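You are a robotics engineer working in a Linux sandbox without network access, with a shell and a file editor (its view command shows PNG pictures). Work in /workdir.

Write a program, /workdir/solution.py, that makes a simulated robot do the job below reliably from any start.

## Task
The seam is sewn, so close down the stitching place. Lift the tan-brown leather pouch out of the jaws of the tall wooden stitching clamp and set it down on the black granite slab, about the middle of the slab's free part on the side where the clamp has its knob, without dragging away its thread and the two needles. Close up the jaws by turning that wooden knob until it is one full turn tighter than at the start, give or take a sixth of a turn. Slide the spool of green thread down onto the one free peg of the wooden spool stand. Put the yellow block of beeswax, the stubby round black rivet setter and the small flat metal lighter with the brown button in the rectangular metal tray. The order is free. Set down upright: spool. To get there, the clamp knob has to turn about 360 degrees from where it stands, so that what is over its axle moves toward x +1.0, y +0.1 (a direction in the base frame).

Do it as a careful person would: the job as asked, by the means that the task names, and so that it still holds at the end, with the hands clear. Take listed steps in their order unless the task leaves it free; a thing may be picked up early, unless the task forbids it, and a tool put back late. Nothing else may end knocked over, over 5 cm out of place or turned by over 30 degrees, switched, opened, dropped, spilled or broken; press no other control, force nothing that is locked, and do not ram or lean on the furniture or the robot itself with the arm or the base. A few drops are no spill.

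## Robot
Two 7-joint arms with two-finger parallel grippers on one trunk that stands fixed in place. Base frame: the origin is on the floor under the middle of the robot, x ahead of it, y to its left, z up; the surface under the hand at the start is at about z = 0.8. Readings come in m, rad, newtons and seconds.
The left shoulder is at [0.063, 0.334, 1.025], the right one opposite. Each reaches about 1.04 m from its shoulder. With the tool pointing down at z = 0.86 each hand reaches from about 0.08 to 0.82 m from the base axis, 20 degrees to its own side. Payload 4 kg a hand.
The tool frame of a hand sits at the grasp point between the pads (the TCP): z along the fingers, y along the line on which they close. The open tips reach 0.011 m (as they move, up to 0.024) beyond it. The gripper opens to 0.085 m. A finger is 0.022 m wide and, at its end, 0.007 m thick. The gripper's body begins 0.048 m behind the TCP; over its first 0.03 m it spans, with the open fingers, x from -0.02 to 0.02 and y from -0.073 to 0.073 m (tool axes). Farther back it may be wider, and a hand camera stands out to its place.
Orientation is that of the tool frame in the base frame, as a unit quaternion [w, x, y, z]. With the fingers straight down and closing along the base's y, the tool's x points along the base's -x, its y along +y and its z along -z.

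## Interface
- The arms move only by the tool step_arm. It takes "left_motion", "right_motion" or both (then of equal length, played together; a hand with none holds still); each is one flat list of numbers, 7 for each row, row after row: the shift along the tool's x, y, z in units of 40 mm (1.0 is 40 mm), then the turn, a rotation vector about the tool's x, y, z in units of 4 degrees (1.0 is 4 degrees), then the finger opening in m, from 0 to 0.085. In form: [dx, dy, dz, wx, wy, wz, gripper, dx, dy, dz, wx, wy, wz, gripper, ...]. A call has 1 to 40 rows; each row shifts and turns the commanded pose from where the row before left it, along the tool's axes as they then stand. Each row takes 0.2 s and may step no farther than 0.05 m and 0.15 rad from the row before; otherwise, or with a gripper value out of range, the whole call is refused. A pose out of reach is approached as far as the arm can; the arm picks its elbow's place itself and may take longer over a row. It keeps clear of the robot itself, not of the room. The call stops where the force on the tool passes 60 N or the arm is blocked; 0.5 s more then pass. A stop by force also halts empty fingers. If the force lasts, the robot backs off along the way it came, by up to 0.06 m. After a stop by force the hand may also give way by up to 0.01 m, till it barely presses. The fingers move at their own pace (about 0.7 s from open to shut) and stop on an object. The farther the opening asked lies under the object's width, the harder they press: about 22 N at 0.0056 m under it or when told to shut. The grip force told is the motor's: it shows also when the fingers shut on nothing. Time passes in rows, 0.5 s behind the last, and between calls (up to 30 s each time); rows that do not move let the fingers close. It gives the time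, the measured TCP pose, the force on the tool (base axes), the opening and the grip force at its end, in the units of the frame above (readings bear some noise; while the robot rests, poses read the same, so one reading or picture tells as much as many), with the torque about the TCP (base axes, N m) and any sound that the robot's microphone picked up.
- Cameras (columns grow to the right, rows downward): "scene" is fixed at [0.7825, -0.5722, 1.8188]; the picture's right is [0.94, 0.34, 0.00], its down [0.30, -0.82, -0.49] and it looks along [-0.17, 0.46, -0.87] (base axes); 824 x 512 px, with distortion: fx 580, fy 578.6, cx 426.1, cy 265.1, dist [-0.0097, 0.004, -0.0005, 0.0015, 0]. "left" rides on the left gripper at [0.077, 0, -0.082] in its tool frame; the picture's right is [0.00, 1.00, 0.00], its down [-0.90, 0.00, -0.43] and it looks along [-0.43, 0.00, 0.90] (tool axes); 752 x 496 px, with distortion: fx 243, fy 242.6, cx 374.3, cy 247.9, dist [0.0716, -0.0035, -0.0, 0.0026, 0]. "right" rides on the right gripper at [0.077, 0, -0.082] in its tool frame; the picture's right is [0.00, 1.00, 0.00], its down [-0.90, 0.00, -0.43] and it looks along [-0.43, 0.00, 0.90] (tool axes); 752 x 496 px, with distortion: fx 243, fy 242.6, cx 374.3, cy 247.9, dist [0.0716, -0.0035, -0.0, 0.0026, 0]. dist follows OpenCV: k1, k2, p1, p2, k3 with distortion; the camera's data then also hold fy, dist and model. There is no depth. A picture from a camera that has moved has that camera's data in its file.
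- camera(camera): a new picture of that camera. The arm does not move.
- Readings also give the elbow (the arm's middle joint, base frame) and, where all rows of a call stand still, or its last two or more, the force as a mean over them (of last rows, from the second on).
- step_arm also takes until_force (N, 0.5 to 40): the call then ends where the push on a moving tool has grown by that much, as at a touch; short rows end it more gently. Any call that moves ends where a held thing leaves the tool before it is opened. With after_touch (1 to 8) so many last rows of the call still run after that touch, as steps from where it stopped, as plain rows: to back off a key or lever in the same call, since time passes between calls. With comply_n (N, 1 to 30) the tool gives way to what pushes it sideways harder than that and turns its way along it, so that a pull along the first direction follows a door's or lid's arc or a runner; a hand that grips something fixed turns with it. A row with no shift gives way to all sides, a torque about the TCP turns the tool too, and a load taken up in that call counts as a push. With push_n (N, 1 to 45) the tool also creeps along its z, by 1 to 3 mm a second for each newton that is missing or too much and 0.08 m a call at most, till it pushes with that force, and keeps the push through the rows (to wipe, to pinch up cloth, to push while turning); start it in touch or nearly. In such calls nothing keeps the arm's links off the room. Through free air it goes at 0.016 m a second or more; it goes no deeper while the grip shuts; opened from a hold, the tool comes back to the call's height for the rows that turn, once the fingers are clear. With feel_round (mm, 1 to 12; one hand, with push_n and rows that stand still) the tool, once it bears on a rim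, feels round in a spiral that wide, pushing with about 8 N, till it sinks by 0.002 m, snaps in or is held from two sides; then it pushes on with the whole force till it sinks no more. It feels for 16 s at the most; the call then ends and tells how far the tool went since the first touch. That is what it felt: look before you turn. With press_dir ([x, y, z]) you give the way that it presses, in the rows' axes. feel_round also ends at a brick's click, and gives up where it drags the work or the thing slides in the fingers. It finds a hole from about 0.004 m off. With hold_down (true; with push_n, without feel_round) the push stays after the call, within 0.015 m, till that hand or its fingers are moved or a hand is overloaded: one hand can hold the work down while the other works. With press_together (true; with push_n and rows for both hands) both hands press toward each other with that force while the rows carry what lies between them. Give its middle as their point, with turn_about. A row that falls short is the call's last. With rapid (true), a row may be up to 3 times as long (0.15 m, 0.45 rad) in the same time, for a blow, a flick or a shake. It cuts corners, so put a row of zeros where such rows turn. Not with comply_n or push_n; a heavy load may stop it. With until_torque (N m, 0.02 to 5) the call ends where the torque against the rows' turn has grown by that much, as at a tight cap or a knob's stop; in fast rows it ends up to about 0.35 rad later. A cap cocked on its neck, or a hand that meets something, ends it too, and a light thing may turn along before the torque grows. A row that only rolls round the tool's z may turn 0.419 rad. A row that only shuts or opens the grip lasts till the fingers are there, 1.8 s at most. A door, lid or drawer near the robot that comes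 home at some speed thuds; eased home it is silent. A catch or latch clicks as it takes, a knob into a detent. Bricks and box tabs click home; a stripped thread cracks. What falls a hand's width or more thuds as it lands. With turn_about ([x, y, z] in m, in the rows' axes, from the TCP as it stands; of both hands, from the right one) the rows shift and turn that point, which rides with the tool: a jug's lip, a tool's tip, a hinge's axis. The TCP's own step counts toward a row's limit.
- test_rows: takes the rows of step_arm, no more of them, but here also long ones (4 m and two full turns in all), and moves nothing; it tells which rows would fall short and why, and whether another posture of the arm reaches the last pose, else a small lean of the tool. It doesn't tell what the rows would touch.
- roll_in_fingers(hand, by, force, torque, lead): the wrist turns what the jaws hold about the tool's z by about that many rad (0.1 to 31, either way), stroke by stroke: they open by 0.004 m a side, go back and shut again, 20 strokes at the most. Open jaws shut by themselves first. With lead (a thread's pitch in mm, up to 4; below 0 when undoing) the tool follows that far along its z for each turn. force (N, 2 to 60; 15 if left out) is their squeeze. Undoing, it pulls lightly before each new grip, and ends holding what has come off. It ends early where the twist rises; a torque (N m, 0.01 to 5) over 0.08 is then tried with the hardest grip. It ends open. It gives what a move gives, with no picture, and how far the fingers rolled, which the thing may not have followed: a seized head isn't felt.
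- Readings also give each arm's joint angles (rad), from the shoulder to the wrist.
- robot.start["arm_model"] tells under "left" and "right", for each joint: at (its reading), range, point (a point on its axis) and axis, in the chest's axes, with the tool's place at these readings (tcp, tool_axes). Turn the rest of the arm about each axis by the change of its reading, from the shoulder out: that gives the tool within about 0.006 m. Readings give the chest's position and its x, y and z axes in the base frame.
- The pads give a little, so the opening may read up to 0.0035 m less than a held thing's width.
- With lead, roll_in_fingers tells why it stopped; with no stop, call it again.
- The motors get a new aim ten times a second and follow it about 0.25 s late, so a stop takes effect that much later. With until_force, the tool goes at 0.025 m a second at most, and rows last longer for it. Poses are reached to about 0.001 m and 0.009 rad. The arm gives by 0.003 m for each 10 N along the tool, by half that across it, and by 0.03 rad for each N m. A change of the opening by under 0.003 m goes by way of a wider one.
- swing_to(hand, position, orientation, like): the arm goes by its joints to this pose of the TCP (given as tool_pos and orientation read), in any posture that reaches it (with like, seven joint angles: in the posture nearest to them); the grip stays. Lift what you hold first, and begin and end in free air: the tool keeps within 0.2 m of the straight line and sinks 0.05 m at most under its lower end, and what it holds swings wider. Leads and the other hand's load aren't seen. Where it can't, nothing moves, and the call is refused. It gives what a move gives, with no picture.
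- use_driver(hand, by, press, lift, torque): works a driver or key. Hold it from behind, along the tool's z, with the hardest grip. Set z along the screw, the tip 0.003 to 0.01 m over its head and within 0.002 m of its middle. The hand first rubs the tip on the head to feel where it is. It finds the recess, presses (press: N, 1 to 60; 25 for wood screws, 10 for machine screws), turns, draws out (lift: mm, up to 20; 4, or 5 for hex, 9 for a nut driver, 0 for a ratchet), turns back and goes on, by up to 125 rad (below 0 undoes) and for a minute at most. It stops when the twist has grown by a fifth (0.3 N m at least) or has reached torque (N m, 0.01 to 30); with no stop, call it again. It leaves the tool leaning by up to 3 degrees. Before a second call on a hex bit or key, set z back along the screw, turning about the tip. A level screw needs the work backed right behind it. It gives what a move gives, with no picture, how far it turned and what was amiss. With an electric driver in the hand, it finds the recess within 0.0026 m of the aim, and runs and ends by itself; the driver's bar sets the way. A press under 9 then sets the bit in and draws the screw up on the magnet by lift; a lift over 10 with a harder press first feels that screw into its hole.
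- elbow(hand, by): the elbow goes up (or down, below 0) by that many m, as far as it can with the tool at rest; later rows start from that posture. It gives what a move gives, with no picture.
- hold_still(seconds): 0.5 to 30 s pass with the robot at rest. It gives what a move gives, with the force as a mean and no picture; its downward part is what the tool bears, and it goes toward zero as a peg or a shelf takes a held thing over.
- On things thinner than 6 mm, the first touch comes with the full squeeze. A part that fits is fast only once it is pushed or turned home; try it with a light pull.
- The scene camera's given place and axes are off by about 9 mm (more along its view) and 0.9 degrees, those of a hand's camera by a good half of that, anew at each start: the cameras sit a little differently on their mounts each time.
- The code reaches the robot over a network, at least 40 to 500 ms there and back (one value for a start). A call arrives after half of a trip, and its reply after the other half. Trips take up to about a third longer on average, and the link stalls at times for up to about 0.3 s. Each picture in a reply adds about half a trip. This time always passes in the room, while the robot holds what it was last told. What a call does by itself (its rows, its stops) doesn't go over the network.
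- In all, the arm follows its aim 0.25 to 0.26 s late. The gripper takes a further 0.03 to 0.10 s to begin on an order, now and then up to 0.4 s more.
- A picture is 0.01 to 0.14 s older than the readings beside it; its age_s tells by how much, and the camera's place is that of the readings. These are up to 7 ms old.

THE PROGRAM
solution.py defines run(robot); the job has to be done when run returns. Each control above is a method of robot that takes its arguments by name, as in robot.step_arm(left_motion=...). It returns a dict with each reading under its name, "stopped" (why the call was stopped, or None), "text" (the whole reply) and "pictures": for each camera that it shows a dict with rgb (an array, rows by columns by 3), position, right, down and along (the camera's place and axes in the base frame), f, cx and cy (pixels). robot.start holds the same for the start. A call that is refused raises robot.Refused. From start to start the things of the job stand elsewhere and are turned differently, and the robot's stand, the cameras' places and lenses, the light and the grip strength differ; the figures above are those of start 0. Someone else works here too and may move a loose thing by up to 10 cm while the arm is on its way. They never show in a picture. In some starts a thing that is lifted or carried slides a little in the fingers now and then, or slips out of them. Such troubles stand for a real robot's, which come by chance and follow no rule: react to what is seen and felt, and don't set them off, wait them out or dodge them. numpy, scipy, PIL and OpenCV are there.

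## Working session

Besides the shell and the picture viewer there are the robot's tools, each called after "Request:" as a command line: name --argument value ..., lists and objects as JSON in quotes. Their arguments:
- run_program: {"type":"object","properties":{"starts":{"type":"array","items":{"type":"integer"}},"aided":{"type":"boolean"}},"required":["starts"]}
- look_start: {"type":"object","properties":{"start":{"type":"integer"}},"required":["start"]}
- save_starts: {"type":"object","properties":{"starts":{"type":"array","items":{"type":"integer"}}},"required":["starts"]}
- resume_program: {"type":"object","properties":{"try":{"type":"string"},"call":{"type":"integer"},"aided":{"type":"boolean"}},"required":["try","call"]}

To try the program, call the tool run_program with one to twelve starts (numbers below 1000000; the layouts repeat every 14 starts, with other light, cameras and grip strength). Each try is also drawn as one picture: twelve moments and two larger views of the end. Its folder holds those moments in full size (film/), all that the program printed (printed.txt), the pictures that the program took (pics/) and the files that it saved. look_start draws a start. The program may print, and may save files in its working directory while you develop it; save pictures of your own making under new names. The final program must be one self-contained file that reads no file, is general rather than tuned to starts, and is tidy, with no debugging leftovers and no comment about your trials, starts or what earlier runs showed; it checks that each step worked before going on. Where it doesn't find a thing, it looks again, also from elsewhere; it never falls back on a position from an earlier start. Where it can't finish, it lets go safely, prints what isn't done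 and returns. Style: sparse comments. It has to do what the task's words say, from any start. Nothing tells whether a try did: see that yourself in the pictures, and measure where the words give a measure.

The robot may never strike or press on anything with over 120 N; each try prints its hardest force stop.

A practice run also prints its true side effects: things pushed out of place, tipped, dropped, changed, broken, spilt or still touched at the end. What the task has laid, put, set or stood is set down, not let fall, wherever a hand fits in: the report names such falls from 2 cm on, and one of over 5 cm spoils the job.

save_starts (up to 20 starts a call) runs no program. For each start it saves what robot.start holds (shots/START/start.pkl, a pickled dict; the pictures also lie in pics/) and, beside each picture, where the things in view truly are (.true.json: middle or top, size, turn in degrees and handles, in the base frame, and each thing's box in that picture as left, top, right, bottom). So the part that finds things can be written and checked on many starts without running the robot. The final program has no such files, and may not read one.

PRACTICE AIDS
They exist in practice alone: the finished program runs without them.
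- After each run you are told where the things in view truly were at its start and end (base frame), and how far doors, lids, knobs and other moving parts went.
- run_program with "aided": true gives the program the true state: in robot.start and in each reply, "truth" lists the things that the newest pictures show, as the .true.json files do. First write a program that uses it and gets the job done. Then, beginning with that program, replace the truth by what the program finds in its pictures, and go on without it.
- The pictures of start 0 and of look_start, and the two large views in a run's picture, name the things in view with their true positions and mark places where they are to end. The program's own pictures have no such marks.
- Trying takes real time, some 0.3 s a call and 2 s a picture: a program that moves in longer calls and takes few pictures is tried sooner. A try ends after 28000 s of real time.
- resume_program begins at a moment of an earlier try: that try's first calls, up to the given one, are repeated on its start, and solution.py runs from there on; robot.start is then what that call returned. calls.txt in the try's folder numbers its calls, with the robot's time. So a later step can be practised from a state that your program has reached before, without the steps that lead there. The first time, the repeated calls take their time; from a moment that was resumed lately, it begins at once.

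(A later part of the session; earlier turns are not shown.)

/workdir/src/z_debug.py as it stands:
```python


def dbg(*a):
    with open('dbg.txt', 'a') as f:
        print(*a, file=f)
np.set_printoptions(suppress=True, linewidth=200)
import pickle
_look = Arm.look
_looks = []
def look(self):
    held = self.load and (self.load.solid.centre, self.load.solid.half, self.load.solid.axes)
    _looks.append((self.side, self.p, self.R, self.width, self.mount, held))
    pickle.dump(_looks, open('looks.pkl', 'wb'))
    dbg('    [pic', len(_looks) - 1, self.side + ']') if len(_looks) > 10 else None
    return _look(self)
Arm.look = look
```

```bash
cd /workdir && ls && wc -l src/* && cat build.sh && cat src/10_geom.py src/20_arm.py
```

```text
__pycache__
build.sh
pics
runs
shots
solution.py
src
start0
tmp
  116 src/10_geom.py
  157 src/20_arm.py
   89 src/30_view.py
   39 src/35_calib.py
  121 src/40_match.py
   78 src/45_looks.py
  168 src/50_bench.py
  350 src/60_hands.py
  328 src/70_job.py
   23 src/e1.py
   41 src/e2.py
   40 src/e3.py
   38 src/e4.py
   94 src/x_base.py
   55 src/x_vis.py
   16 src/z_debug.py
   25 src/z_drop.py
   37 src/z_drop2.py
 1815 total
#!/bin/bash
# build.sh [final]
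cd /workdir
if [ "$1" = final ]; then cat src/[1-9]*.py | grep -v '# DEBUG' > solution.py; else cat src/[1-9]*.py | sed 's/print(\(.*\)  # DEBUG$/dbg(\1  # DEBUG/' > solution.py; cat src/z_debug.py >> solution.py; fi
python -m py_compile solution.py && wc -l solution.py
"""Close down a leather stitching place with a two-armed robot."""
import contextlib
import copy
import functools
import itertools
from collections import namedtuple

import cv2
import numpy as np
from scipy.optimize import least_squares, minimize
from scipy.spatial.transform import Rotation

UP = np.array([0.0, 0.0, 1.0])
DEG = np.pi / 180
OPEN = 0.085
BEND = 10 * DEG
CAMERA = np.array([0.077, 0.0, -0.082])


class Trouble(Exception):
    """A step did not work out; it may be tried again."""


class NoWay(Trouble):
    """No clear route was found."""


def unit(v):
    v = np.asarray(v, float)
    return v / np.linalg.norm(v)


def rot(v):
    return cv2.Rodrigues(np.asarray(v, float))[0]


def rotvec(R):
    return Rotation.from_matrix(R).as_rotvec()


def heading(angle):
    return np.array([np.cos(angle), np.sin(angle), 0.0])


def bearing(v):
    return np.arctan2(v[1], v[0])


def wrap(angle, period=2 * np.pi):
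    return (angle + period / 2) % period - period / 2


def at_height(p, z):
    return np.array([p[0], p[1], z], float)


def apart(p, q):
    return np.hypot(p[0] - q[0], p[1] - q[1])


def frame(z, x):
    z = unit(z)
    x = unit(np.asarray(x, float) - np.dot(x, z) * z)
    return np.column_stack([x, np.cross(z, x), z])


def downward(yaw, tilt=0.0):
    """Tool pointing down, its camera on the side of yaw and its tips tilted that way."""
    return frame(heading(yaw) * np.sin(tilt) - UP * np.cos(tilt), heading(yaw))


class Solid:
    """A box in the room."""

    def __init__(self, centre, size, axes):
        self.centre, self.half, self.axes = np.array(centre, float), np.array(size) / 2, axes

    @property
    def yaw(self):
        return bearing(self.axes[:, 0])

    @property
    def top(self):
        return self.centre[2] + self.half[2]

    @property
    def bottom(self):
        return self.centre[2] - self.half[2]

    def distance(self, points):
        d = abs((points - self.centre) @ self.axes) - self.half
        return np.linalg.norm(np.maximum(d, 0), axis=-1) + np.minimum(d.max(-1), 0)

    def hit(self, origin, rays):
        enter, leave = 0, np.inf
        for axis, half in zip(self.axes.T, self.half):
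            slope = rays @ axis + 1e-9
            middle, span = (self.centre - origin) @ axis / slope, half / abs(slope)
            enter, leave = np.maximum(enter, middle - span), np.minimum(leave, middle + span)
        return enter < leave

    def part(self, offset, size):
        return Solid(self.centre + self.axes @ offset, size, self.axes)

    def corners(self):
        return self.centre + np.array(list(itertools.product((-1, 0, 1), repeat=3))) * self.half @ self.axes.T

    def seen_from(self, p, R):
        """The same box in the frame at this pose."""
        return Solid((self.centre - p) @ R, self.half * 2, R.T @ self.axes)

    def carried_by(self, p, R):
        """Where a box that is given in the frame at this pose is in the room."""
        return Solid(p + R @ self.centre, self.half * 2, R @ self.axes)


def tip_reach(opening):
    """How far the finger tips stand beyond the TCP."""
    return np.interp(opening, [0, 0.025, 0.045, 0.065, OPEN], [0.024, 0.0238, 0.022, 0.018, 0.011])


@functools.lru_cache(None)
def hand_spheres(opening):
    """Points of the pads and spheres round the rest of the hand: x, y, z in the tool frame and a radius."""
    y, tip = opening / 2, tip_reach(opening)
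    half = [(x, y + t, tip - d, 0) for x in (-0.011, 0, 0.011) for t in (0, 0.0075) for d in (0, 0.012, 0.024, 0.036)]
    half += [(x, y + 0.013, tip - d, 0) for x in (-0.0075, 0, 0.0075) for d in (0.005, 0.016, 0.028)]
    half += [(0, y + 0.014, tip - 0.05, 0.014), (0, 0.048 + 0.12 * opening, -0.068, 0.016), (0.077, 0.015, -0.1, 0.03)]
    middle = [(0, 0, -z, r) for z, r in ((0.085, 0.04), (0.14, 0.045), (0.2, 0.05), (0.26, 0.055), (0.31, 0.065))]
    return np.array(half + [(x, -y, z, r) for x, y, z, r in half] + middle)


class Arm:
    def __init__(self, robot, side):
        self.robot, self.side = robot, side
        self.sign = 1 if side == "left" else -1
        model = robot.start["arm_model"][side]
        points = np.array(model["point"])
        self.shoulder = points[1] + robot.start["chest position"]
        self.upper, self.fore, self.hand = (
            np.linalg.norm(a - b) for a, b in ((points[1], points[3]), (points[3], points[5]), (points[5], model["tcp"])))
        yaw = self.sign * 25 * DEG
        self.home = at_height(self.shoulder + heading(yaw) * 0.34, 1.18), downward(yaw)
        self.easy_joints = [float(yaw * np.sign(model["axis"][0][2])), 0.1, 0, 1.4, 0, 1.65, 0]
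        self.mount = np.zeros(6)
        self.read(robot.start)
        self.aim = self.p, self.R
        self.grip = OPEN
        self.load = None

    def read(self, reply):
        key = self.side + "_"
        w, x, y, z = reply[key + "orientation"]
        self.p, self.R = np.array(reply[key + "tool_pos"]), Rotation.from_quat([x, y, z, w]).as_matrix()
        self.force, self.width = np.array(reply[key + "force"]), reply[key + "width"]
        self.elbow, self.joints = np.array(reply[key + "elbow"]), np.array(reply[key + "joint angles"])
        return reply["stopped"]

    def twist(self, p, R):
        """The tool's lean from straight down, its roll away from the arm's own bearing, and that bearing."""
        axis = np.cross(R[:, 2], UP)
        lean = axis * np.arctan2(np.linalg.norm(axis), -R[2, 2]) / (np.linalg.norm(axis) + 1e-12)
        out = bearing(p - R[:, 2] * self.hand - self.shoulder)
        return lean, wrap(bearing(rot(-lean) @ R[:, 0]) - out), out

    def posture(self, p, R):
        """Wrist and highest elbow for a tool pose, or None where it is out of reach."""
        wrist = p - R[:, 2] * self.hand
        d = np.linalg.norm(wrist - self.shoulder)
        if not 0.26 < d < self.upper + self.fore - 0.012 or apart(wrist, self.shoulder) < 0.13:
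            return None
        line = (wrist - self.shoulder) / d
        along = (d * d + self.upper ** 2 - self.fore ** 2) / (2 * d)
        elbow = self.shoulder + line * along + unit(UP - line * line[2]) * np.sqrt(self.upper ** 2 - along ** 2)
        bent = unit(wrist - elbow) @ R[:, 2] < np.cos(1.98)
        return None if bent or abs(self.twist(p, R)[1]) > 135 * DEG else (wrist, elbow)

    def room(self, p, R, solids, level, opening=None, load=None):
        """The least distance of the arm and its load from the solids; negative if it does not fit or reach."""
        posture = self.posture(p, R)
        if posture is None:
            return -1.0
        spheres = hand_spheres(round(self.width if opening is None else opening, 3))
        if load is not None:
            spheres = np.r_[spheres, np.c_[load, np.zeros(len(load))]]
        points = np.r_[p + spheres[:, :3] @ R.T, np.linspace(*posture, 4)[1:]]
        radii = np.r_[spheres[:, 3], [0.06] * 3]
        gaps = [(solid.distance(points) - radii).min() for solid in solids]
        return min(gaps + [(points[:, 2] - radii - level)[radii > 0].min()])

    def way(self, poses, step=0.035):
        """Close poses along straight lines from the present aim, with the wrist never rolling round the back."""
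        way, (p0, R0) = [], self.aim
        for p, R in poses:
            ends = [np.r_[lean, roll + out] for lean, roll, out in (self.twist(p0, R0), self.twist(p, R))]
            n = int(np.ceil(max(np.linalg.norm(p - p0), np.linalg.norm(ends[1] - ends[0]) * 0.32) / step - 0.01))
            for t in np.linspace(0, 1, n + 1)[1:]:
                turn = ends[0] + (ends[1] - ends[0]) * t
                way.append((p0 + (p - p0) * t, rot(turn[:3]) @ downward(turn[3])))
            way += way[-1:] if n else []  # a pause, so that the corner is not cut
            p0, R0 = p, R
        return way or poses[-1:]

    def path(self, poses, step=0.04, turn=0.12, rest=0, **options):
        """Move through the poses; tells whether a touch that was asked for ended the move."""
        rows = []
        p0, R0 = self.aim
        for p, R in poses:
            w = rotvec(R0.T @ R)
            n = int(np.ceil(max(1, np.linalg.norm(p - p0) / step, np.linalg.norm(w) / turn)))
            for i in range(n):
                shift = (R0 @ rot(w * i / n)).T @ (p - p0) / n
                rows.append(np.r_[shift / 0.04, w / n / (4 * DEG), self.grip])
            p0, R0 = p, R
        rows += [np.r_[np.zeros(6), self.grip]] * rest
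        self.aim = p0, R0
        for i in range(0, len(rows), 40):
            motion = {self.side + "_motion": np.ravel(rows[i:i + 40]).tolist()}
            stopped = self.read(self.robot.step_arm(**motion, **options))
            if stopped or np.linalg.norm(self.p - p0) > 0.02 and i + 40 >= len(rows):
                self.aim = self.p, self.R
                if options and stopped and "left the tool" not in stopped:
                    return True
                raise Trouble(f"the {self.side} arm stopped: {stopped or 'it fell short'}")
        return False

    def move(self, p, R=None, **options):
        return self.path([(np.array(p, float), self.aim[1] if R is None else R)], **options)

    def shift(self, by, **options):
        return self.move(self.aim[0] + by, **options)

    def feel(self, by, force=4):
        """A slow move that ends at a touch."""
        return self.shift(by, step=0.003, until_force=force)

    def trim(self, p, R):
        """Take out what is left between the measured pose and this one."""
        for _ in range(3):
            off, askew = p - self.p, rotvec(R @ self.R.T)
            if np.linalg.norm(off) > 0.025 or np.linalg.norm(askew) > 0.1:
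                raise Trouble(f"the {self.side} hand did not get to its place")
            if np.linalg.norm(askew) < 0.012:
                if np.linalg.norm(off) < 0.0008:
                    return
                askew = np.zeros(3)
            self.move(self.aim[0] + off, rot(askew) @ self.aim[1], rest=2)

    def fingers(self, opening):
        self.grip = float(np.clip(opening, 0, OPEN))
        self.path([self.aim])

    def unwind(self):
        """Swing home, into a posture with the elbow up and the joints far from their ends."""
        p, R = self.home
        if np.linalg.norm(self.p - p) > 0.02 or abs(self.joints - self.easy_joints).max() > 0.5:
            x, y, z, w = Rotation.from_matrix(R).as_quat().tolist()
            self.read(self.robot.swing_to(hand=self.side, position=p.tolist(), orientation=[w, x, y, z], like=self.easy_joints))
            self.aim = self.p, self.R

    def raise_elbow(self):
        posture = self.posture(*self.aim)
        if posture and self.elbow[2] < posture[1][2] - 0.08:
            self.read(self.robot.elbow(hand=self.side, by=0.3))

    def look(self):
        view = View(self.robot.camera(camera=self.side)["pictures"][self.side], (self.p, self.R), self.width, self.mount)
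        if self.load is None:
            return view
        held = self.load.solid.carried_by(self.p, self.R)
        return view.without([held.part(np.zeros(3), held.half * 2 + 0.006)])
```

```bash
cd /workdir && cat src/60_hands.py src/70_job.py
```

```text
# Ahead of the shoulder, outward of it, height, yaw outward and tilt.
SURVEY = [(0.32, 0.10, 1.22, 0, 28), (0.28, 0.02, 1.14, 50, 3), (0.42, -0.08, 1.13, -10, 52), (0.32, -0.22, 1.15, -75, 10),
          (0.38, -0.26, 1.24, -10, 30)]
SECOND_SURVEY = [(0.42, 0.02, 1.2, 20, 35), (0.22, -0.1, 1.16, -20, 15), (0.34, 0.12, 1.16, 40, 30), (0.42, -0.2, 1.2, -35, 40)]

Grasp = namedtuple("Grasp", "arm p R opening width")
# What a hand holds: its name, its box in the tool frame, its width between the pads and a pose in which to put it down safely.
Load = namedtuple("Load", "name solid width haven")


def hand_for(held, centre, axes):
    """The tool pose that brings a held box to this place."""
    R = axes @ held.axes.T
    return centre - R @ held.centre, R


def is_toppled(solid):
    return np.allclose(solid.half * 2, TOPPLED.size)


class Hands:
    """Moving about the bench, looking, and taking hold of loose things."""

    def __init__(self, robot):
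        self.robot = robot
        self.arms = Arm(robot, "left"), Arm(robot, "right")
        self.bench = Bench()
        self.overview, self.tried = [], []

    def room(self, arm, p, R, solids=None, **hand):
        return arm.room(p, R, self.bench.solids() if solids is None else solids, self.bench.level, **hand)

    def nearest(self, point):
        return sorted(self.arms, key=lambda arm: apart(arm.shoulder, point))

    def route(self, arm, p, R, solids):
        """The lowest and shortest way that keeps clear of the solids; only right above its ends may it come as near as they are."""
        (p0, R0), load = arm.aim, arm.load.solid.corners() if arm.load else None
        ends = [(q, max(self.room(arm, q, axes, solids, load=load), -0.02) - 0.002) for q, axes in ((p0, R0), (p, R))]
        low = self.bench.level + 0.085 if apart(p, p0) > 0.1 else 0
        inmost = min([p0[0], p[0]] + [solid.centre[0] for solid in self.bench.solids()]) if arm.load else 0.25
        vias = [None] + [np.array([x, y, 0]) for x in np.arange(inmost, 0.8, 0.06) for y in np.linspace(p0[1], p[1], 7)]

        def cost(option):
            rise, via = option
            return 5 * rise + (apart(p0, p) if via is None else apart(p0, via) + apart(via, p) + 0.01)

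        def clear(q, axes):
            return self.room(arm, q, axes, solids, load=load) >= min([0.015] + [room + apart(q, end) / 2 for end, room in ends])

        for rise, via in sorted(itertools.product((0, 0.03, 0.07, 0.15, 0.28), vias), key=cost):
            z0, z1 = (max(q[2], max(low, min(p0[2], p[2])) + rise) for q in (p0, p))
            poses = [(at_height(p0, z0), R0), (at_height(p, z1), R), (p, R)]
            if via is not None:
                turning = arm.way(poses[1:2])
                poses.insert(1, (at_height(via, (z0 + z1) / 2), turning[len(turning) // 2 - 1][1]))
            if all(clear(*pose) for step in (0.06, 0.008) for pose in arm.way(poses, step)[::-1]):
                return arm.way(poses)
        print('  noway', arm.side, p0, [np.round(np.array(x) / DEG) for x in arm.twist(p0, R0)], p, [np.round(np.array(x) / DEG) for x in arm.twist(p, R)], ends, np.round([self.room(arm, *pose, solids, load=load) for pose in arm.way([(p, R)])], 3))  # DEBUG
        raise NoWay(f"no clear way for the {arm.side} arm")

    def back_out(self, arm, solids):
        """Edge away from whatever hems the hand in."""
        load = arm.load.solid.corners() if arm.load else None
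        steps = [unit(way) * 0.03 for way in itertools.product((-1, 0, 1), (-1, 0, 1), (0, 1)) if any(way)]
        for _ in range(5):
            p, R = arm.aim
            rooms = [[self.room(arm, p + step * t, R, solids, load=load) for t in (0, 0.5, 1)] for step in steps]
            best = np.sum(rooms, axis=1).argmax()
            now, _, then = rooms[best]
            print('  back out', steps[best].round(3), np.round(rooms[best], 3))  # DEBUG
            if now > 0.08 or then < now + 0.002 or arm.feel(steps[best], 10):
                return

    def travel(self, arm, p, R):
        """Go to a pose, with the other arm out of the way."""
        other = self.arms[arm is self.arms[0]]
        if np.linalg.norm(other.p - other.home[0]) > 0.03 and p is not arm.home[0]:
            self.park(other)
        solids = self.bench.solids() + [Solid(other.p + UP * 0.15, (0.2, 0.2, 0.36), np.eye(3))]
        try:
            way = self.route(arm, p, R, solids)
        except NoWay:
            self.back_out(arm, solids)
            way = self.route(arm, p, R, solids)
        arm.path(way, rest=2)
        self.check_hold(arm)

    def park(self, arm):
        if np.linalg.norm(arm.p - arm.home[0]) > 0.02:
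            self.travel(arm, *arm.home)
        arm.unwind()

    def survey(self, places):
        """Pictures of the whole bench from both hands; the first ones also tell how the cameras sit."""
        views, levels = [], []
        for arm in self.arms:
            if self.bench.level is None:
                arm.unwind()
            else:
                self.park(arm)
        for arm in self.arms:
            arm.grip, own = OPEN, []
            for x, y, z, yaw, tilt in places:
                pose = at_height(arm.shoulder + [x, y * arm.sign, 0], z), downward(yaw * DEG * arm.sign, tilt * DEG)
                arm.path(arm.way([pose]), rest=3)
                own.append(arm.look())
            arm.path(arm.way([arm.home]))
            if self.bench.level is None:
                arm.mount, level = calibrate(own)
                levels.append(level)
            views += own
        if levels:
            self.bench.level = np.mean(levels)
        self.overview = views
        return views

    def locate(self, *wanted):
        """Survey the bench, from further places if need be, until these parts of it are known; gives the pictures."""
        views = []
        for places in (SURVEY, SECOND_SURVEY, None):
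            missing = [name for name in wanted if getattr(self.bench, name) is None]
            if not missing:
                return views
            if places is None:
                raise Trouble(f"the {missing[0]} is nowhere to be seen")
            views += self.survey(places)
            self.bench.fill_in(views)

    def lookouts(self, point, height, arms, R):
        for back, extra, arm in itertools.product((0, 0.04, 0.1), (0, 0.03, 0.07), arms):
            out = bearing(point - arm.shoulder)
            leans = [downward(out + turn * DEG, tilt * DEG) for tilt in (10, 25, 0, 40) for turn in (0, 45, -45, 90, -90)]
            for axes in ([] if R is None else [R]) + leans:
                p = point + UP * (height + extra) - heading(out) * back - axes @ CAMERA
                if self.room(arm, p, axes) > 0.015:
                    yield arm, p, axes

    def look_at(self, point, height, arm=None, R=None):
        """A picture from about straight above a point."""
        for arm, p, axes in itertools.islice(self.lookouts(point, height, [arm] if arm else self.nearest(point), R), 8):
            with contextlib.suppress(NoWay):
                self.travel(arm, p, axes)
                return arm.look()
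        raise Trouble("no place to look from")

    def seek(self, name):
        """Look for a loose thing near where it was, then all over the bench."""
        bench = self.bench
        near = bench.loose.pop(name, None)
        if near and bench.find_loose(name, [self.look_at(near.centre, 0.3)], near.centre, 0.22):
            return
        for places in (SURVEY, SECOND_SURVEY):
            if bench.find_loose(name, self.survey(places)):
                return
            bench.fallen.add(name)
        raise Trouble(f"the {name} is nowhere to be seen")

    def grasps(self, name, arms):
        """The grasps of a loose thing that are within reach and clear of its neighbours, the best first."""
        solid, rest, solids = self.bench.loose[name], self.bench.rests[name], self.bench.solids(but=name)
        options = []
        for arm, grip, flip in itertools.product(arms, rest.grips, (0, 180)):
            for tilt in np.array(grip.tilts) * DEG:
                R = downward(solid.yaw + (grip.turn + flip) * DEG, tilt)
                lowest = solid.bottom + rest.tips + 0.011 * np.sin(abs(tilt))
                depth = (solid.centre[2] - lowest) / -R[2, 2] - tip_reach(grip.width)
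                p = solid.centre + solid.axes @ [grip.along, grip.across, 0] + R[:, 2] * depth
                tries = sum(key == (name, arm) and np.trace(R.T @ before) > 2.95 for key, before in self.tried)
                cost = grip.cost + 2.9 * abs(tilt) + abs(arm.twist(p, R)[1]) / 2 + apart(p, arm.shoulder) + 2 * tries
                for spare in (0.016, 0.011, 0.007):
                    room = min(self.room(arm, p + UP * up, R, solids, opening=grip.width + spare) for up in (0, 0.02, 0.065))
                    if room > 0.002:
                        options.append((cost - 400 * min(room, spare / 2), Grasp(arm, p, R, grip.width + spare, grip.width)))
        return [grasp for _, grasp in sorted(options, key=lambda option: option[0])]

    def held_box(self, name, p, R):
        """A loose thing in the frame of a hand at this pose, with its z the way that is to end up; a slanting hand rights the spool."""
        held = self.bench.loose[name].seen_from(p, R)
        if is_toppled(held) and R[2, 2] > -0.9:
            return Solid(held.centre, held.half[::-1] * 2, held.axes @ rot([0, 90 * DEG, 0]))
        return held

    def choose(self, name, places, arms):
        """The best grasp for which one of the places, each a function of arm, held box and width, has a pose to put the thing down in."""
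        grasps = self.grasps(name, arms)
        return next((g for place in places for g in grasps if place(g.arm, self.held_box(name, g.p, g.R), g.width)), None)

    def pick(self, name, *places):
        """Look closely, take hold and lift; gives the arm that holds the thing."""
        bench = self.bench
        if name not in bench.loose:
            self.seek(name)
        for _ in range(7):
            grasp, before = self.choose(name, places, self.arms), bench.loose[name].centre
            view = self.look_at(before, 0.17, grasp and grasp.arm, grasp.R if grasp and bench.rests[name] is not TOPPLED else None)
            if bench.slab.distance(before) < 0.05 and bench.floor_at(before) == bench.level:
                bench.refine_slab(view)
            if bench.tray and bench.tray.distance(before) < 0.03:
                bench.find_tray([view], 0.03)
            if not bench.find_loose(name, [view], before, 0.11):
                self.seek(name)
            if apart(bench.loose[name].centre, before) < 0.015:
                for other, solid in list(bench.loose.items()):
                    if other != name and apart(solid.centre, before) < 0.16:
                        bench.find_loose(other, [view], solid.centre, 0.11)
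                grasp = grasp and self.choose(name, places, [grasp.arm]) or self.choose(name, places, self.arms)
                if grasp is None:
                    self.make_way(name)
                elif self.take(name, grasp):
                    return grasp.arm
        raise Trouble(f"no hold on the {name}")

    def spare_pose(self, arm, held, width):
        """A bare spot of the bench within easy reach of both arms."""
        bench, solids = self.bench, self.bench.solids()
        middle = np.array([0.42, 0, bench.level])
        spots = [middle + [x, y, 0] for x in np.arange(-0.12, 0.19, 0.03) for y in np.arange(-0.3, 0.31, 0.03)]
        around = np.array([heading(k * 45 * DEG) * r for k in range(8) for r in (0.02, 0.05)])
        for spot in sorted(spots, key=lambda spot: apart(spot, middle)):
            if min(solid.distance(spot) for solid in solids) > 0.06 and all(bare(*tone) for tone in tones_at(self.overview, spot + around)):
                turns = np.arange(0, 360, 30) * DEG
                if is_toppled(held):
                    turns = [turn for turn in turns if self.room(arm, spot + UP * 0.025, downward(turn, -35 * DEG), opening=0.056) > 0.005]
                poses = [hand_for(held, spot + UP * held.half[2], rot(UP * turn)) for turn in turns]
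                poses = [(p, R) for p, R in poses if min(self.room(arm, p + UP * up, R, opening=width + 0.01) for up in (0, 0.06)) > 0.01]
                if poses:
                    return min(poses, key=lambda pose: abs(arm.twist(*pose)[1]))
        return None

    def fetch(self, name, *places):
        """Pick a thing up so that it can go to one of the places; if need be, it changes hands by way of the bench."""
        for _ in range(4):
            arm = self.pick(name, *places, self.spare_pose)
            load = arm.load
            if any(place(arm, load.solid, load.width) for place in places):
                return arm
            print('  relay', name)  # DEBUG
            arm.load = load._replace(haven=self.spare_pose(arm, load.solid, load.width) or load.haven)
            self.put_down(arm)
        raise Trouble(f"no hand can bring the {name} to its place")

    def put_down(self, arm):
        p, R = arm.load.haven
        if apart(arm.p, p) > 0.01:
            self.travel(arm, p + UP * 0.04, R)
        arm.feel(-UP * (arm.p[2] - p[2] + 0.006), 3)
        self.let_go(arm)

    def let_go(self, arm):
        """Open the hand, and note where to look for what it held."""
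        bench, name, held = self.bench, arm.load.name, arm.load.solid.carried_by(arm.p, arm.R)
        if name == "spool":
            bench.spool_foot = held.centre - held.axes[:, held.half.argmax()] * 0.3
        rest = bench.rests[name] = RESTS[name][0]
        bench.loose[name] = standing(Match(1, held.centre, held.yaw), rest.size, bench.floor_at(held.centre))
        self.release(arm, 0.008, 0.06)

    def take(self, name, grasp):
        bench, arm = self.bench, grasp.arm
        solid, rest = bench.loose[name], bench.rests[name]
        over = min(rest.size[2], 0.034) + 0.012
        self.tried.append(((name, arm), grasp.R))
        print('  take', name, arm.side, grasp.p.round(4), np.round(arm.twist(grasp.p, grasp.R)[0] / DEG), round(arm.twist(grasp.p, grasp.R)[1] / DEG), grasp.opening)  # DEBUG
        arm.fingers(grasp.opening)
        self.travel(arm, grasp.p + UP * over, grasp.R)
        arm.trim(grasp.p + UP * over, grasp.R)
        top = at_height(solid.centre, solid.bottom + rest.plane)
        pattern = rest.pattern if solid.bottom < bench.level + 0.005 else rest.pattern.outlined()
        match = pattern.find([arm.look().without(bench.hiding(name, solid.bottom))], top, 0.012, solid.yaw, 0.2)[0]
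        print('  again', round(match.score, 2), (match.p - top).round(4), round((match.angle - solid.yaw) / DEG))  # DEBUG
        if rest is not TOPPLED and (match.score < 0.5 * rest.least or apart(match.p, top) > 0.008):
            return False
        touched = arm.feel(-UP * over)
        if touched: print('  touched', (arm.p - grasp.p).round(4), arm.force)  # DEBUG
        if not touched or arm.p[2] < grasp.p[2] + 0.004:
< truncated lines 277-399 >
...R, rest=3)
        bend = pouch.centre + pouch.axes @ [-0.015, -0.0045, 0.026]
        match = SEAM.scan(views + [arm.look()], bend, np.eye(3), 0.006, [pouch.yaw], 0.0005)[0]
        print('  seam', round(match.score, 2), ((match.p - bend) @ pouch.axes).round(4))  # DEBUG
        if match.score > 0.85:
            pouch.centre += across * ((match.p - bend) @ across)
        return True

    def lift_pouch(self):
        """From the jaws to the slab; tells whether the pouch was in the jaws."""
        clamp = self.bench.clamp
        ahead, across = clamp.axes[:, 0], clamp.axes[:, 1]
        pouch = clamp.part((0.1473, 0.0345, 0.18), POUCH)
        arm, p, R, _ = self.pouch_plan(pouch, self.nearest(clamp.centre - across * 0.1))
        arm.fingers(0.04)
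        if not self.see_pouch(arm, pouch, p, R):
            self.bench.find_clamp(self.survey(SURVEY))
            return False
        arm, p, R, down = self.pouch_plan(pouch, [arm])
        arm.fingers(0.028)
        arm.move(p - R[:, 2] * 0.045, R, rest=2)
        arm.trim(p - R[:, 2] * 0.045, R)
        if arm.feel(R[:, 2] * 0.045):
            arm.shift(-R[:, 2] * 0.04, step=0.01)
            raise Trouble("the fingers met something on their way to the pouch")
        arm.fingers(0.012)
        arm.fingers(0)
        print('  pouch grip', arm.width, arm.force)  # DEBUG
        if not 0.0015 < arm.width < 0.009:
            arm.fingers(0.028)
            arm.shift(-R[:, 2] * 0.05, step=0.01)
            raise Trouble("no hold on the pouch")
        arm.load = Load("pouch", pouch.seen_from(p, R), arm.width, (p, R))
        if arm.feel(UP * 0.06, 15):
            raise Trouble("the pouch sticks in the jaws")
        self.check_hold(arm)
        arm.load = arm.load._replace(haven=down)
        self.pouch_out = True
        arm.shift(ahead * 0.02, step=0.01)
        arm.shift(-across * 0.1, step=0.012)
        self.check_hold(arm)
        arm.path(arm.way([(down[0] + UP * 0.04, down[1])]), step=0.015, turn=0.08, rest=2)
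        self.check_hold(arm)
        t = arm.feel(-UP * 0.05, 3)
        print('  pouch down', t, (arm.p - down[0]).round(4), arm.width)  # DEBUG
        arm.fingers(0.016)
        arm.load = None
        arm.shift(-ahead * 0.02 - across * 0.03, step=0.004)
        arm.shift(UP * 0.08 - across * 0.02)
        arm.fingers(OPEN)
        return True

    def slab_pose(self, arm, held, width):
        """The flat pouch at its place on the slab, lying along the clamp."""
        centre, solids = self.pouch_goal() + UP * held.half[2], self.bench.solids(but="pouch")
        for turn in (0, 180, 20, 200, -20, 160, 40, 220, -40, 140):
            p, R = hand_for(held, centre, rot(UP * turn * DEG) @ self.bench.clamp.axes)
            if min(self.room(arm, p + UP * up, R, solids, opening=width + 0.01) for up in (0.005, 0.06)) > 0.002:
                return p, R
        return None

    def lay_pouch(self):
        """Lift the pouch out and lay it down; if it has fallen or lies off its place, pick it up again."""
        bench = self.bench
        laid = not self.pouch_out and self.lift_pouch()
        bench.fallen.add("pouch")
        bench.loose["pouch"] = Solid(self.pouch_goal(), POUCH, np.eye(3))
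        for _ in range(3):
            self.seek("pouch")
            self.pouch_out = True
            if laid and apart(bench.loose["pouch"].centre, self.pouch_goal()) < 0.03:
                return
            arm = self.fetch("pouch", self.slab_pose)
            arm.load = arm.load._replace(haven=self.slab_pose(arm, arm.load.solid, arm.load.width))
            self.put_down(arm)
            laid = True
        raise Trouble("the pouch does not stay at its place")

    def knob_pose(self, angle, back=0.0):
        """The hand on the knob's star, slanting down at it so as to clear the bench, and turned with it."""
        knob, axle = self.bench.clamp.centre, self.bench.clamp.axes[:, 1]
        R = rot(axle * angle) @ frame(rot(axle * -30 * DEG) @ (axle * np.cos(18 * DEG) - UP * np.sin(18 * DEG)), UP)
        return knob + axle * (0.002 - back) - R[:, 2] * 0.017, R

    def read_knob(self, arm, reach):
        """See the star's place and phase, and count how far it has turned since it was last seen."""
        clamp = self.bench.clamp
        face = clamp.centre - clamp.axes[:, 1] * 0.0135
        match = STAR.find([arm.look()], face, reach, axes=np.column_stack([clamp.axes[:, 0], UP, -clamp.axes[:, 1]]))[0]
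        print('  star', round(match.score, 2), ((match.p - face) @ clamp.axes).round(4), round(match.angle / DEG, 1), round(self.turned / DEG), arm.joints.round(1), arm.elbow[2])  # DEBUG
        if match.score < 0.35:
            arm.shift(-clamp.axes[:, 1] * 0.04)
            self.bench.find_clamp(self.survey(SURVEY))
            raise Trouble("the knob's star is not seen")
        if self.phase is not None:
            self.turned += self.stroke + wrap(self.phase - match.angle - self.stroke, STAR.period)
        self.phase, self.stroke = match.angle, 0.0
        return match.p - face

    def turn_knob(self):
        if not self.pouch_out:
            raise Trouble("the pouch is still in the jaws")
        start, axle = -5 * DEG, self.bench.clamp.axes[:, 1]
        arm = next((a for a in self.arms if all(a.posture(*self.knob_pose(start, back)) for back in (0, 0.08))), None)
        if arm is None:
            raise Trouble("the knob is out of reach")
        arm.fingers(OPEN)
        self.travel(arm, *self.knob_pose(start, 0.075))
        arm.raise_elbow()
        arm.shift(np.zeros(3), rest=2)
        self.bench.clamp.centre += self.read_knob(arm, 0.01)
        for _ in range(20):
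            left = TURN - self.turned
            if left < 10 * DEG:
                break
            stroke = min(left + 2 * DEG, 40 * DEG)
            arm.move(*self.knob_pose(start, 0.03), rest=1)
            arm.trim(*self.knob_pose(start, 0.03))
            if arm.feel(axle * 0.03, 5):
                arm.shift(-axle * 0.05)
                raise Trouble("the fingers met something on their way to the knob")
            offset = arm.aim[0] - self.knob_pose(start)[0]
            arm.fingers(0.045)
            w = arm.width  # DEBUG
            if arm.width > 0.05:
                self.stroke = stroke / 2
                poses = [self.knob_pose(start + stroke * t) for t in np.linspace(0, 1, 9)[1:]]
                t = arm.path([(p + offset, R) for p, R in poses], until_torque=1.0)
                print('  stroke', w, arm.width, t, arm.force, arm.joints.round(1))  # DEBUG
            arm.fingers(OPEN)
            arm.path([(arm.aim[0] - axle * 0.035, arm.aim[1]), self.knob_pose(start, 0.05)], rest=2)
            self.read_knob(arm, 0.004)
        arm.shift(-axle * 0.04)
        self.park(arm)
        if abs(self.turned - TURN) > 30 * DEG:
            raise Trouble(f"the knob has turned {self.turned / DEG:.0f} degrees")

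    def peg_pose(self, arm, held, width):
        """The spool on the free peg, with the fingers clear of its neighbours and the camera toward them."""
        if is_toppled(held):
            return None
        bench, solids = self.bench, self.bench.solids(but="spool")
        peg = bench.peg(bench.free_peg)
        row = unit(bench.peg(len(PEGS) - 1 - bench.free_peg) - peg)
        poses = [hand_for(held, peg + UP * 0.0235, rot(UP * turn * DEG)) for turn in range(0, 360, 10)]
        poses = [(p, R) for p, R in poses if R[:, 0] @ row > 0.5 and arm.posture(p + UP * 0.07, R)]
        rooms = [self.room(arm, p, R, solids, opening=width + 0.01) for p, R in poses]
        return max((pose for pose, room in zip(poses, rooms) if room > 0.004), key=lambda pose: -abs(arm.twist(*pose)[1]), default=None)

    def seat_spool(self):
        self.locate("stand")
        bench = self.bench
        if bench.free_peg is None and "spool" in bench.loose:
            bench.stand = None
            raise Trouble("no free peg is seen")
        if bench.free_peg is None:
            return
        arm = self.fetch("spool", self.peg_pose)
        p, R = self.peg_pose(arm, arm.load.solid, arm.load.width)
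        self.travel(arm, p + UP * 0.068, R)
        before = bench.stand.centre.copy()
        if not bench.refine_stand(arm.look()):
            bench.stand = None
            raise Trouble("the spool stand is not where it was")
        print('  stand', (bench.stand.centre - before).round(4), bench.peg(bench.free_peg).round(4), round(arm.twist(p, R)[1] / DEG))  # DEBUG
        x, y = unit(at_height(R[:, 0], 0)), R[:, 1]
        beside = [0.0035 * (x * i + y * j) for i, j in ((1, 0), (-1, 0), (0, 1), (0, -1), (2, 0), (-2, 0), (3, 0), (-3, 0))]
        if not -0.006 < self.lower(arm, p + bench.stand.centre - before, R, 0.056, beside, 0.02) < 0.02:
            arm.shift(UP * (p[2] + 0.068 - arm.p[2]), step=0.01)
            raise Trouble("the spool does not go onto the peg")
        self.release(arm, 0.01, 0.07)
        top = bench.peg(bench.free_peg) + UP * 0.047
        match = FLANGE.find([arm.look()], top, 0.008)[0]
        print('  seated', round(match.score, 2), (match.p - top).round(4))  # DEBUG
        if match.score < 0.4 or apart(match.p, top) > 0.006:
            bench.stand = None
            raise Trouble("the spool is not seen on its peg")
        bench.free_peg = None

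    def tray_pose(self, arm, held, width, least=-0.002):
        """A place in the tray with room for the fingers; the first things go into the corners of one long side."""
        bench, tray = self.bench, self.bench.tray
        spheres = hand_spheres(round(width + 0.004, 3))
        points = np.r_[spheres[spheres[:, 3] == 0, :3], held.corners()]
        spots = np.array(list(itertools.product(np.arange(-22, 23) * 0.002, np.arange(-14, 15) * 0.002, [held.half[2] - 0.011])))
        pull, options = ((1, 1, 0), (-1, 1, 0), (0, 0, 0))[min(len(bench.stowed), 2)], []
        for turn in (0, 90, 180, 270):
            p, R = hand_for(held, np.zeros(3), rot(UP * turn * DEG))
            if width * abs(R[1, 1]) > 0.046:
                continue  # the opening fingers would wedge between the long walls
            room = bench.room_in_tray(spots[:, None] + p + points @ R.T).min(1)
            worth = 20 * np.minimum(room, 0.0035 if any(pull) else 0.008) + spots @ pull + 0.02 * abs(R[0, 1])
            best = worth.argmax()
            pose = tray.centre + tray.axes @ (spots[best] + p), tray.axes @ R
            solids = [solid for solid in bench.solids() if solid is not tray]
            if all(self.room(arm, pose[0] + UP * up, pose[1], solids, opening=width + 0.006) > 0.003 for up in (0, 0.06)):
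                options.append((worth[best] - 0.002 * abs(arm.twist(*pose)[1]), room[best], pose))
        _, room, pose = max(options, key=lambda option: option[0], default=(0, -1, None))
        self.dbg_room = room  # DEBUG
        return pose if room > least else None

    def see_tray(self, arm=None, R=None):
        """Look into the tray, from higher up if it has been moved."""
        bench, found = self.bench, True
        for _ in range(4):
            before = bench.tray.centre
            view = self.look_at(before, 0.16 if found else 0.3, arm, R)
            found = bench.find_tray([view], 0.12)
            if found and apart(before, bench.tray.centre) < 0.02:
                return view
        bench.tray = None
        raise Trouble("the tray is not where it was")

    def stow(self, name):
        self.locate("tray")
        bench = self.bench
        if name not in bench.loose or bench.tray.distance(bench.loose[name].centre) < 0.02:
            if bench.find_stowed(name, self.see_tray()):
                return
        arm = self.fetch(name, functools.partial(self.tray_pose, least=0.002), self.tray_pose)
        held = arm.load.solid
        self.see_tray(arm, self.tray_pose(arm, held, arm.load.width)[1])
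        pose = self.tray_pose(arm, held, arm.load.width)
        if pose is None:
            raise Trouble(f"no place for the {name} in the tray")
        p, R = pose
        print('  spot', ((p + R @ held.centre - bench.tray.centre) @ bench.tray.axes).round(3), round(self.dbg_room, 4), round(wrap(bearing(R[:, 0]) - bench.tray.yaw) / DEG), 'tray', bench.tray.centre.round(4), round(bench.tray.yaw / DEG, 1))  # DEBUG
        self.travel(arm, p + UP * 0.045, R)
        x = unit(at_height(R[:, 0], 0))
        x *= np.sign(x @ (bench.tray.centre - p - R @ held.centre))
        if not -0.006 < self.lower(arm, p, R, 0.04, [x * 0.004, R[:, 1] * 0.004, R[:, 1] * -0.004, x * 0.01], 0.008) < 0.016:
            arm.shift(UP * 0.025)
            raise Trouble(f"the {name} does not go down into the tray")
        laid = held.carried_by(at_height(arm.p, p[2]), R)
        self.release(arm, 0.006, 0.06)
        bench.stowed[name] = laid.seen_from(bench.tray.centre, bench.tray.axes)
        if not bench.find_stowed(name, self.see_tray(arm, R)):
            raise Trouble(f"the {name} is not seen in the tray")

    def recover(self):
        """Put down what a hand still holds: where it is safe, or else right below."""
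        for arm in self.arms:
            if arm.load and self.holds(arm):
                with contextlib.suppress(Trouble, self.robot.Refused):
                    self.put_down(arm)
            if arm.load:
                self.bench.fallen.add(arm.load.name)
                with contextlib.suppress(Trouble, self.robot.Refused):
                    if self.holds(arm):
                        arm.feel(-UP * (arm.p[2] - self.bench.level - 0.015), 3)
                with contextlib.suppress(Trouble, self.robot.Refused):
                    self.let_go(arm)
                arm.load = None

    def attempt(self, label, step):
        """Try a step up to three times, and tell whether it has worked."""
        for _ in range(3):
            try:
                print('##', label)  # DEBUG
                step()
                return True
            except Exception as trouble:
                print(f"While trying to {label}: {trouble}")
                print('!!', repr(trouble), '' if isinstance(trouble, Trouble) else __import__('traceback').format_exc())  # DEBUG
                self.recover()
        return False


def run(robot):
    job = Job(robot)
    steps = [("lay the pouch on the slab", job.lay_pouch), ("turn the knob", job.turn_knob), ("put the spool on its peg", job.seat_spool)]
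    steps += [(f"put the {name} in the tray", functools.partial(job.stow, name)) for name in ("wax", "lighter", "setter")]
    if job.attempt("find the clamp and the slab", job.look_round):
        for _ in range(2):  # a step that fails may work once the other things are out of the way
            steps = [step for step in steps if not job.attempt(*step)]
    for arm in job.arms:
        last = f"draw the {arm.side} hand back", functools.partial(job.park, arm)
        steps += [] if job.attempt(*last) else [last]
    for label, _ in steps:
        print(f"Not done: {label}")
```

```bash
cd /workdir && sed -n 270,350p src/60_hands.py; sed -n 1,55p src/70_job.py
```

```text
        match = pattern.find([arm.look().without(bench.hiding(name, solid.bottom))], top, 0.012, solid.yaw, 0.2)[0]
        print('  again', round(match.score, 2), (match.p - top).round(4), round((match.angle - solid.yaw) / DEG))  # DEBUG
        if rest is not TOPPLED and (match.score < 0.5 * rest.least or apart(match.p, top) > 0.008):
            return False
        touched = arm.feel(-UP * over)
        if touched: print('  touched', (arm.p - grasp.p).round(4), arm.force)  # DEBUG
        if not touched or arm.p[2] < grasp.p[2] + 0.004:
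            if touched:
                arm.shift(UP * 0.002)
            arm.fingers(0)
            print('  grip', touched, (arm.p - grasp.p).round(4), arm.width, arm.force)  # DEBUG
            if 0.7 * grasp.width < arm.width < grasp.width + 0.004:
                p = arm.p + grasp.R[:, 1] * ((grasp.p - arm.p) @ grasp.R[:, 1])
                arm.load = Load(name, self.held_box(name, p, grasp.R), arm.width, (p, grasp.R))
                del bench.loose[name]
                bench.stowed.pop(name, None)
                arm.shift(UP * 0.04, step=0.012)
                self.check_hold(arm)
                return True
            arm.fingers(grasp.opening)
        arm.shift(UP * over, step=0.01)
        return False

    @staticmethod
    def holds(arm):
        return arm.width > max(0.5 * arm.load.width, arm.load.width - 0.008)

    def check_hold(self, arm):
        if arm.load and not self.holds(arm):
            raise Trouble(f"the {arm.load.name} slipped out")

    def lower(self, arm, p, R, over, shifts, slack):
        """Feel the load down to a pose, and try beside it where it meets something early; gives the height that is left."""
        tried = []

        def probe(shift):
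            start = p + shift + UP * over
            arm.path([(at_height(arm.aim[0], max(start[2], arm.aim[0][2])), arm.aim[1]), (start, R)], step=0.012, rest=2)
            arm.trim(start, R)
            touched = arm.feel(-UP * (over + 0.007), 3)
            print('  down', touched, (arm.p - p).round(4), arm.width, arm.force)  # DEBUG
            self.check_hold(arm)
            return arm.p[2] - p[2] if touched else -1

        for shift in [np.zeros(3)] + shifts:
            tried.append((probe(shift), shift))
            if tried[-1][0] < slack:
                return tried[-1][0]
        return probe(min(tried, key=lambda t: t[0])[1])

    def release(self, arm, spare, rise):
        arm.fingers(arm.width + spare)
        arm.load = None
        arm.shift(UP * rise, step=0.01)

    def make_way(self, name):
        """Roll the setter off the slab's side with the shut finger tips, so that a finger fits in between."""
        bench, solid = self.bench, self.bench.loose[name]
        if name != "setter" or not 0.005 < bench.slab.distance(at_height(solid.centre, bench.level + 0.01)) < 0.035:
            raise Trouble(f"no room to grip the {name}")
        away = max((solid.axes[:, 1] * side for side in (1, -1)), key=lambda d: bench.slab.distance(solid.centre + d * 0.01))
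        lead = np.clip(bench.slab.distance(solid.centre) - 0.016, -0.002, 0.005)
        top = solid.centre - solid.axes[:, 0] * 0.009 + UP * solid.half[2] - away * lead
        for tilt, flip, arm in itertools.product((8, 15, 22, 32), (0, np.pi), self.nearest(top)):
            R = downward(solid.yaw + flip, tilt * DEG)
            p = top - R @ [-0.011, 0, tip_reach(0)]
            if min(self.room(arm, p + UP * up, R, bench.solids(but=name), opening=0) for up in (0, 0.03, 0.065)) > 0.002:
                arm.fingers(0)
                self.travel(arm, p + UP * 0.025, R)
                arm.trim(p + UP * 0.025, R)
                if arm.feel(-UP * 0.029, 3) and abs(arm.p[2] - p[2]) < 0.005:
                    print('  roll', arm.side, tilt, (arm.p - p).round(4), arm.force)  # DEBUG
                    pressed = arm.p - UP * 0.0012
                    arm.path([(pressed, R), (pressed + away * 2 * (lead + 0.006), R)], step=0.002, rest=1)
                    print('  rolled', (arm.p - p).round(4), arm.force)  # DEBUG
                    arm.shift(UP * 0.004, step=0.001)
                arm.shift(UP * 0.03)
                return arm.fingers(0.04)
        raise Trouble(f"the {name} is out of reach")


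TURN = 360 * DEG
POUCH = (0.108, 0.012, 0.052)


class Job(Hands):
    def __init__(self, robot):
        super().__init__(robot)
        self.pouch_out = False
        self.turned, self.stroke, self.phase = 0.0, 0.0, None

    def look_round(self):
        views = self.locate("slab", "clamp")
        for name in ("setter", "lighter", "wax", "spool"):
            self.bench.find_loose(name, views)
        bench = self.bench  # DEBUG
        print('level', bench.level, 'knob', bench.clamp.centre.round(4), round(bench.clamp.yaw / DEG, 1), 'peg', bench.stand and bench.peg(bench.free_peg).round(4), 'tray', bench.tray and bench.tray.centre.round(4))  # DEBUG

    def pouch_goal(self):
        """The middle of the slab's free part beside the knob."""
        slab, clamp = self.bench.slab, self.bench.clamp
        axes = rot(UP * (clamp.yaw + wrap(slab.yaw - clamp.yaw, np.pi)))
        knob = (clamp.centre - slab.centre) @ axes
        return slab.centre + axes @ [0.04, (knob[1] - slab.half[1]) / 2 - 0.004, slab.half[2]]

    def pouch_plan(self, pouch, arms):
        """A grasp of the pouch's free end from which it can be lifted out and leant down on the slab."""
        solids, goal = self.bench.solids(), self.pouch_goal()
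        p = pouch.centre + pouch.axes @ [-0.042, 0.0003, 0.014]
        for lean, pitch, swing, arm in itertools.product((45, 38), (42, 36, 30), (0, -15, 15), arms):
            R = downward(pouch.yaw - BEND, (90 - pitch) * DEG)
            axes = rot(UP * swing * DEG) @ pouch.axes
            leant = axes @ rot([lean * DEG, 0, 0])
            down = hand_for(pouch.seen_from(p, R), goal + axes[:, 1] * 0.016 + leant[:, 2] * pouch.half[2], leant)
            above = [(p - R[:, 2] * 0.06, R), (p + UP * 0.065, R), (p + UP * 0.065 - pouch.axes[:, 1] * 0.1, R)]
            if all(arm.posture(*pose) for pose in above) and self.room(arm, *down, solids, opening=0.004) > 0.003:
                print('  pouch plan', arm.side, lean, pitch, swing)  # DEBUG
                return arm, p, R, down
        raise Trouble("the pouch is out of reach")

    def see_pouch(self, arm, pouch, p, R):
        """Look at the pouch's face and along its upper edge; tells whether it is in the jaws, and corrects its place."""
        across = pouch.axes[:, 1]
        self.travel(arm, p - R[:, 2] * 0.07 - across * 0.06, rot(UP * 28 * DEG) @ R)
        views = [arm.look()]
        face = views[0].tone_at([pouch.centre + pouch.axes @ [x, -0.003, z] for x in (-0.04, -0.03) for z in (0, 0.01)])
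        print('  face', face.round(2))  # DEBUG
        if not tanned(*face):
            return False
        arm.move(p - R[:, 2] * 0.06, R, rest=3)
        bend = pouch.centre + pouch.axes @ [-0.015, -0.0045, 0.026]
        match = SEAM.scan(views + [arm.look()], bend, np.eye(3), 0.006, [pouch.yaw], 0.0005)[0]
        print('  seam', round(match.score, 2), ((match.p - bend) @ pouch.axes).round(4))  # DEBUG
        if match.score > 0.85:
            pouch.centre += across * ((match.p - bend) @ across)
        return True
```

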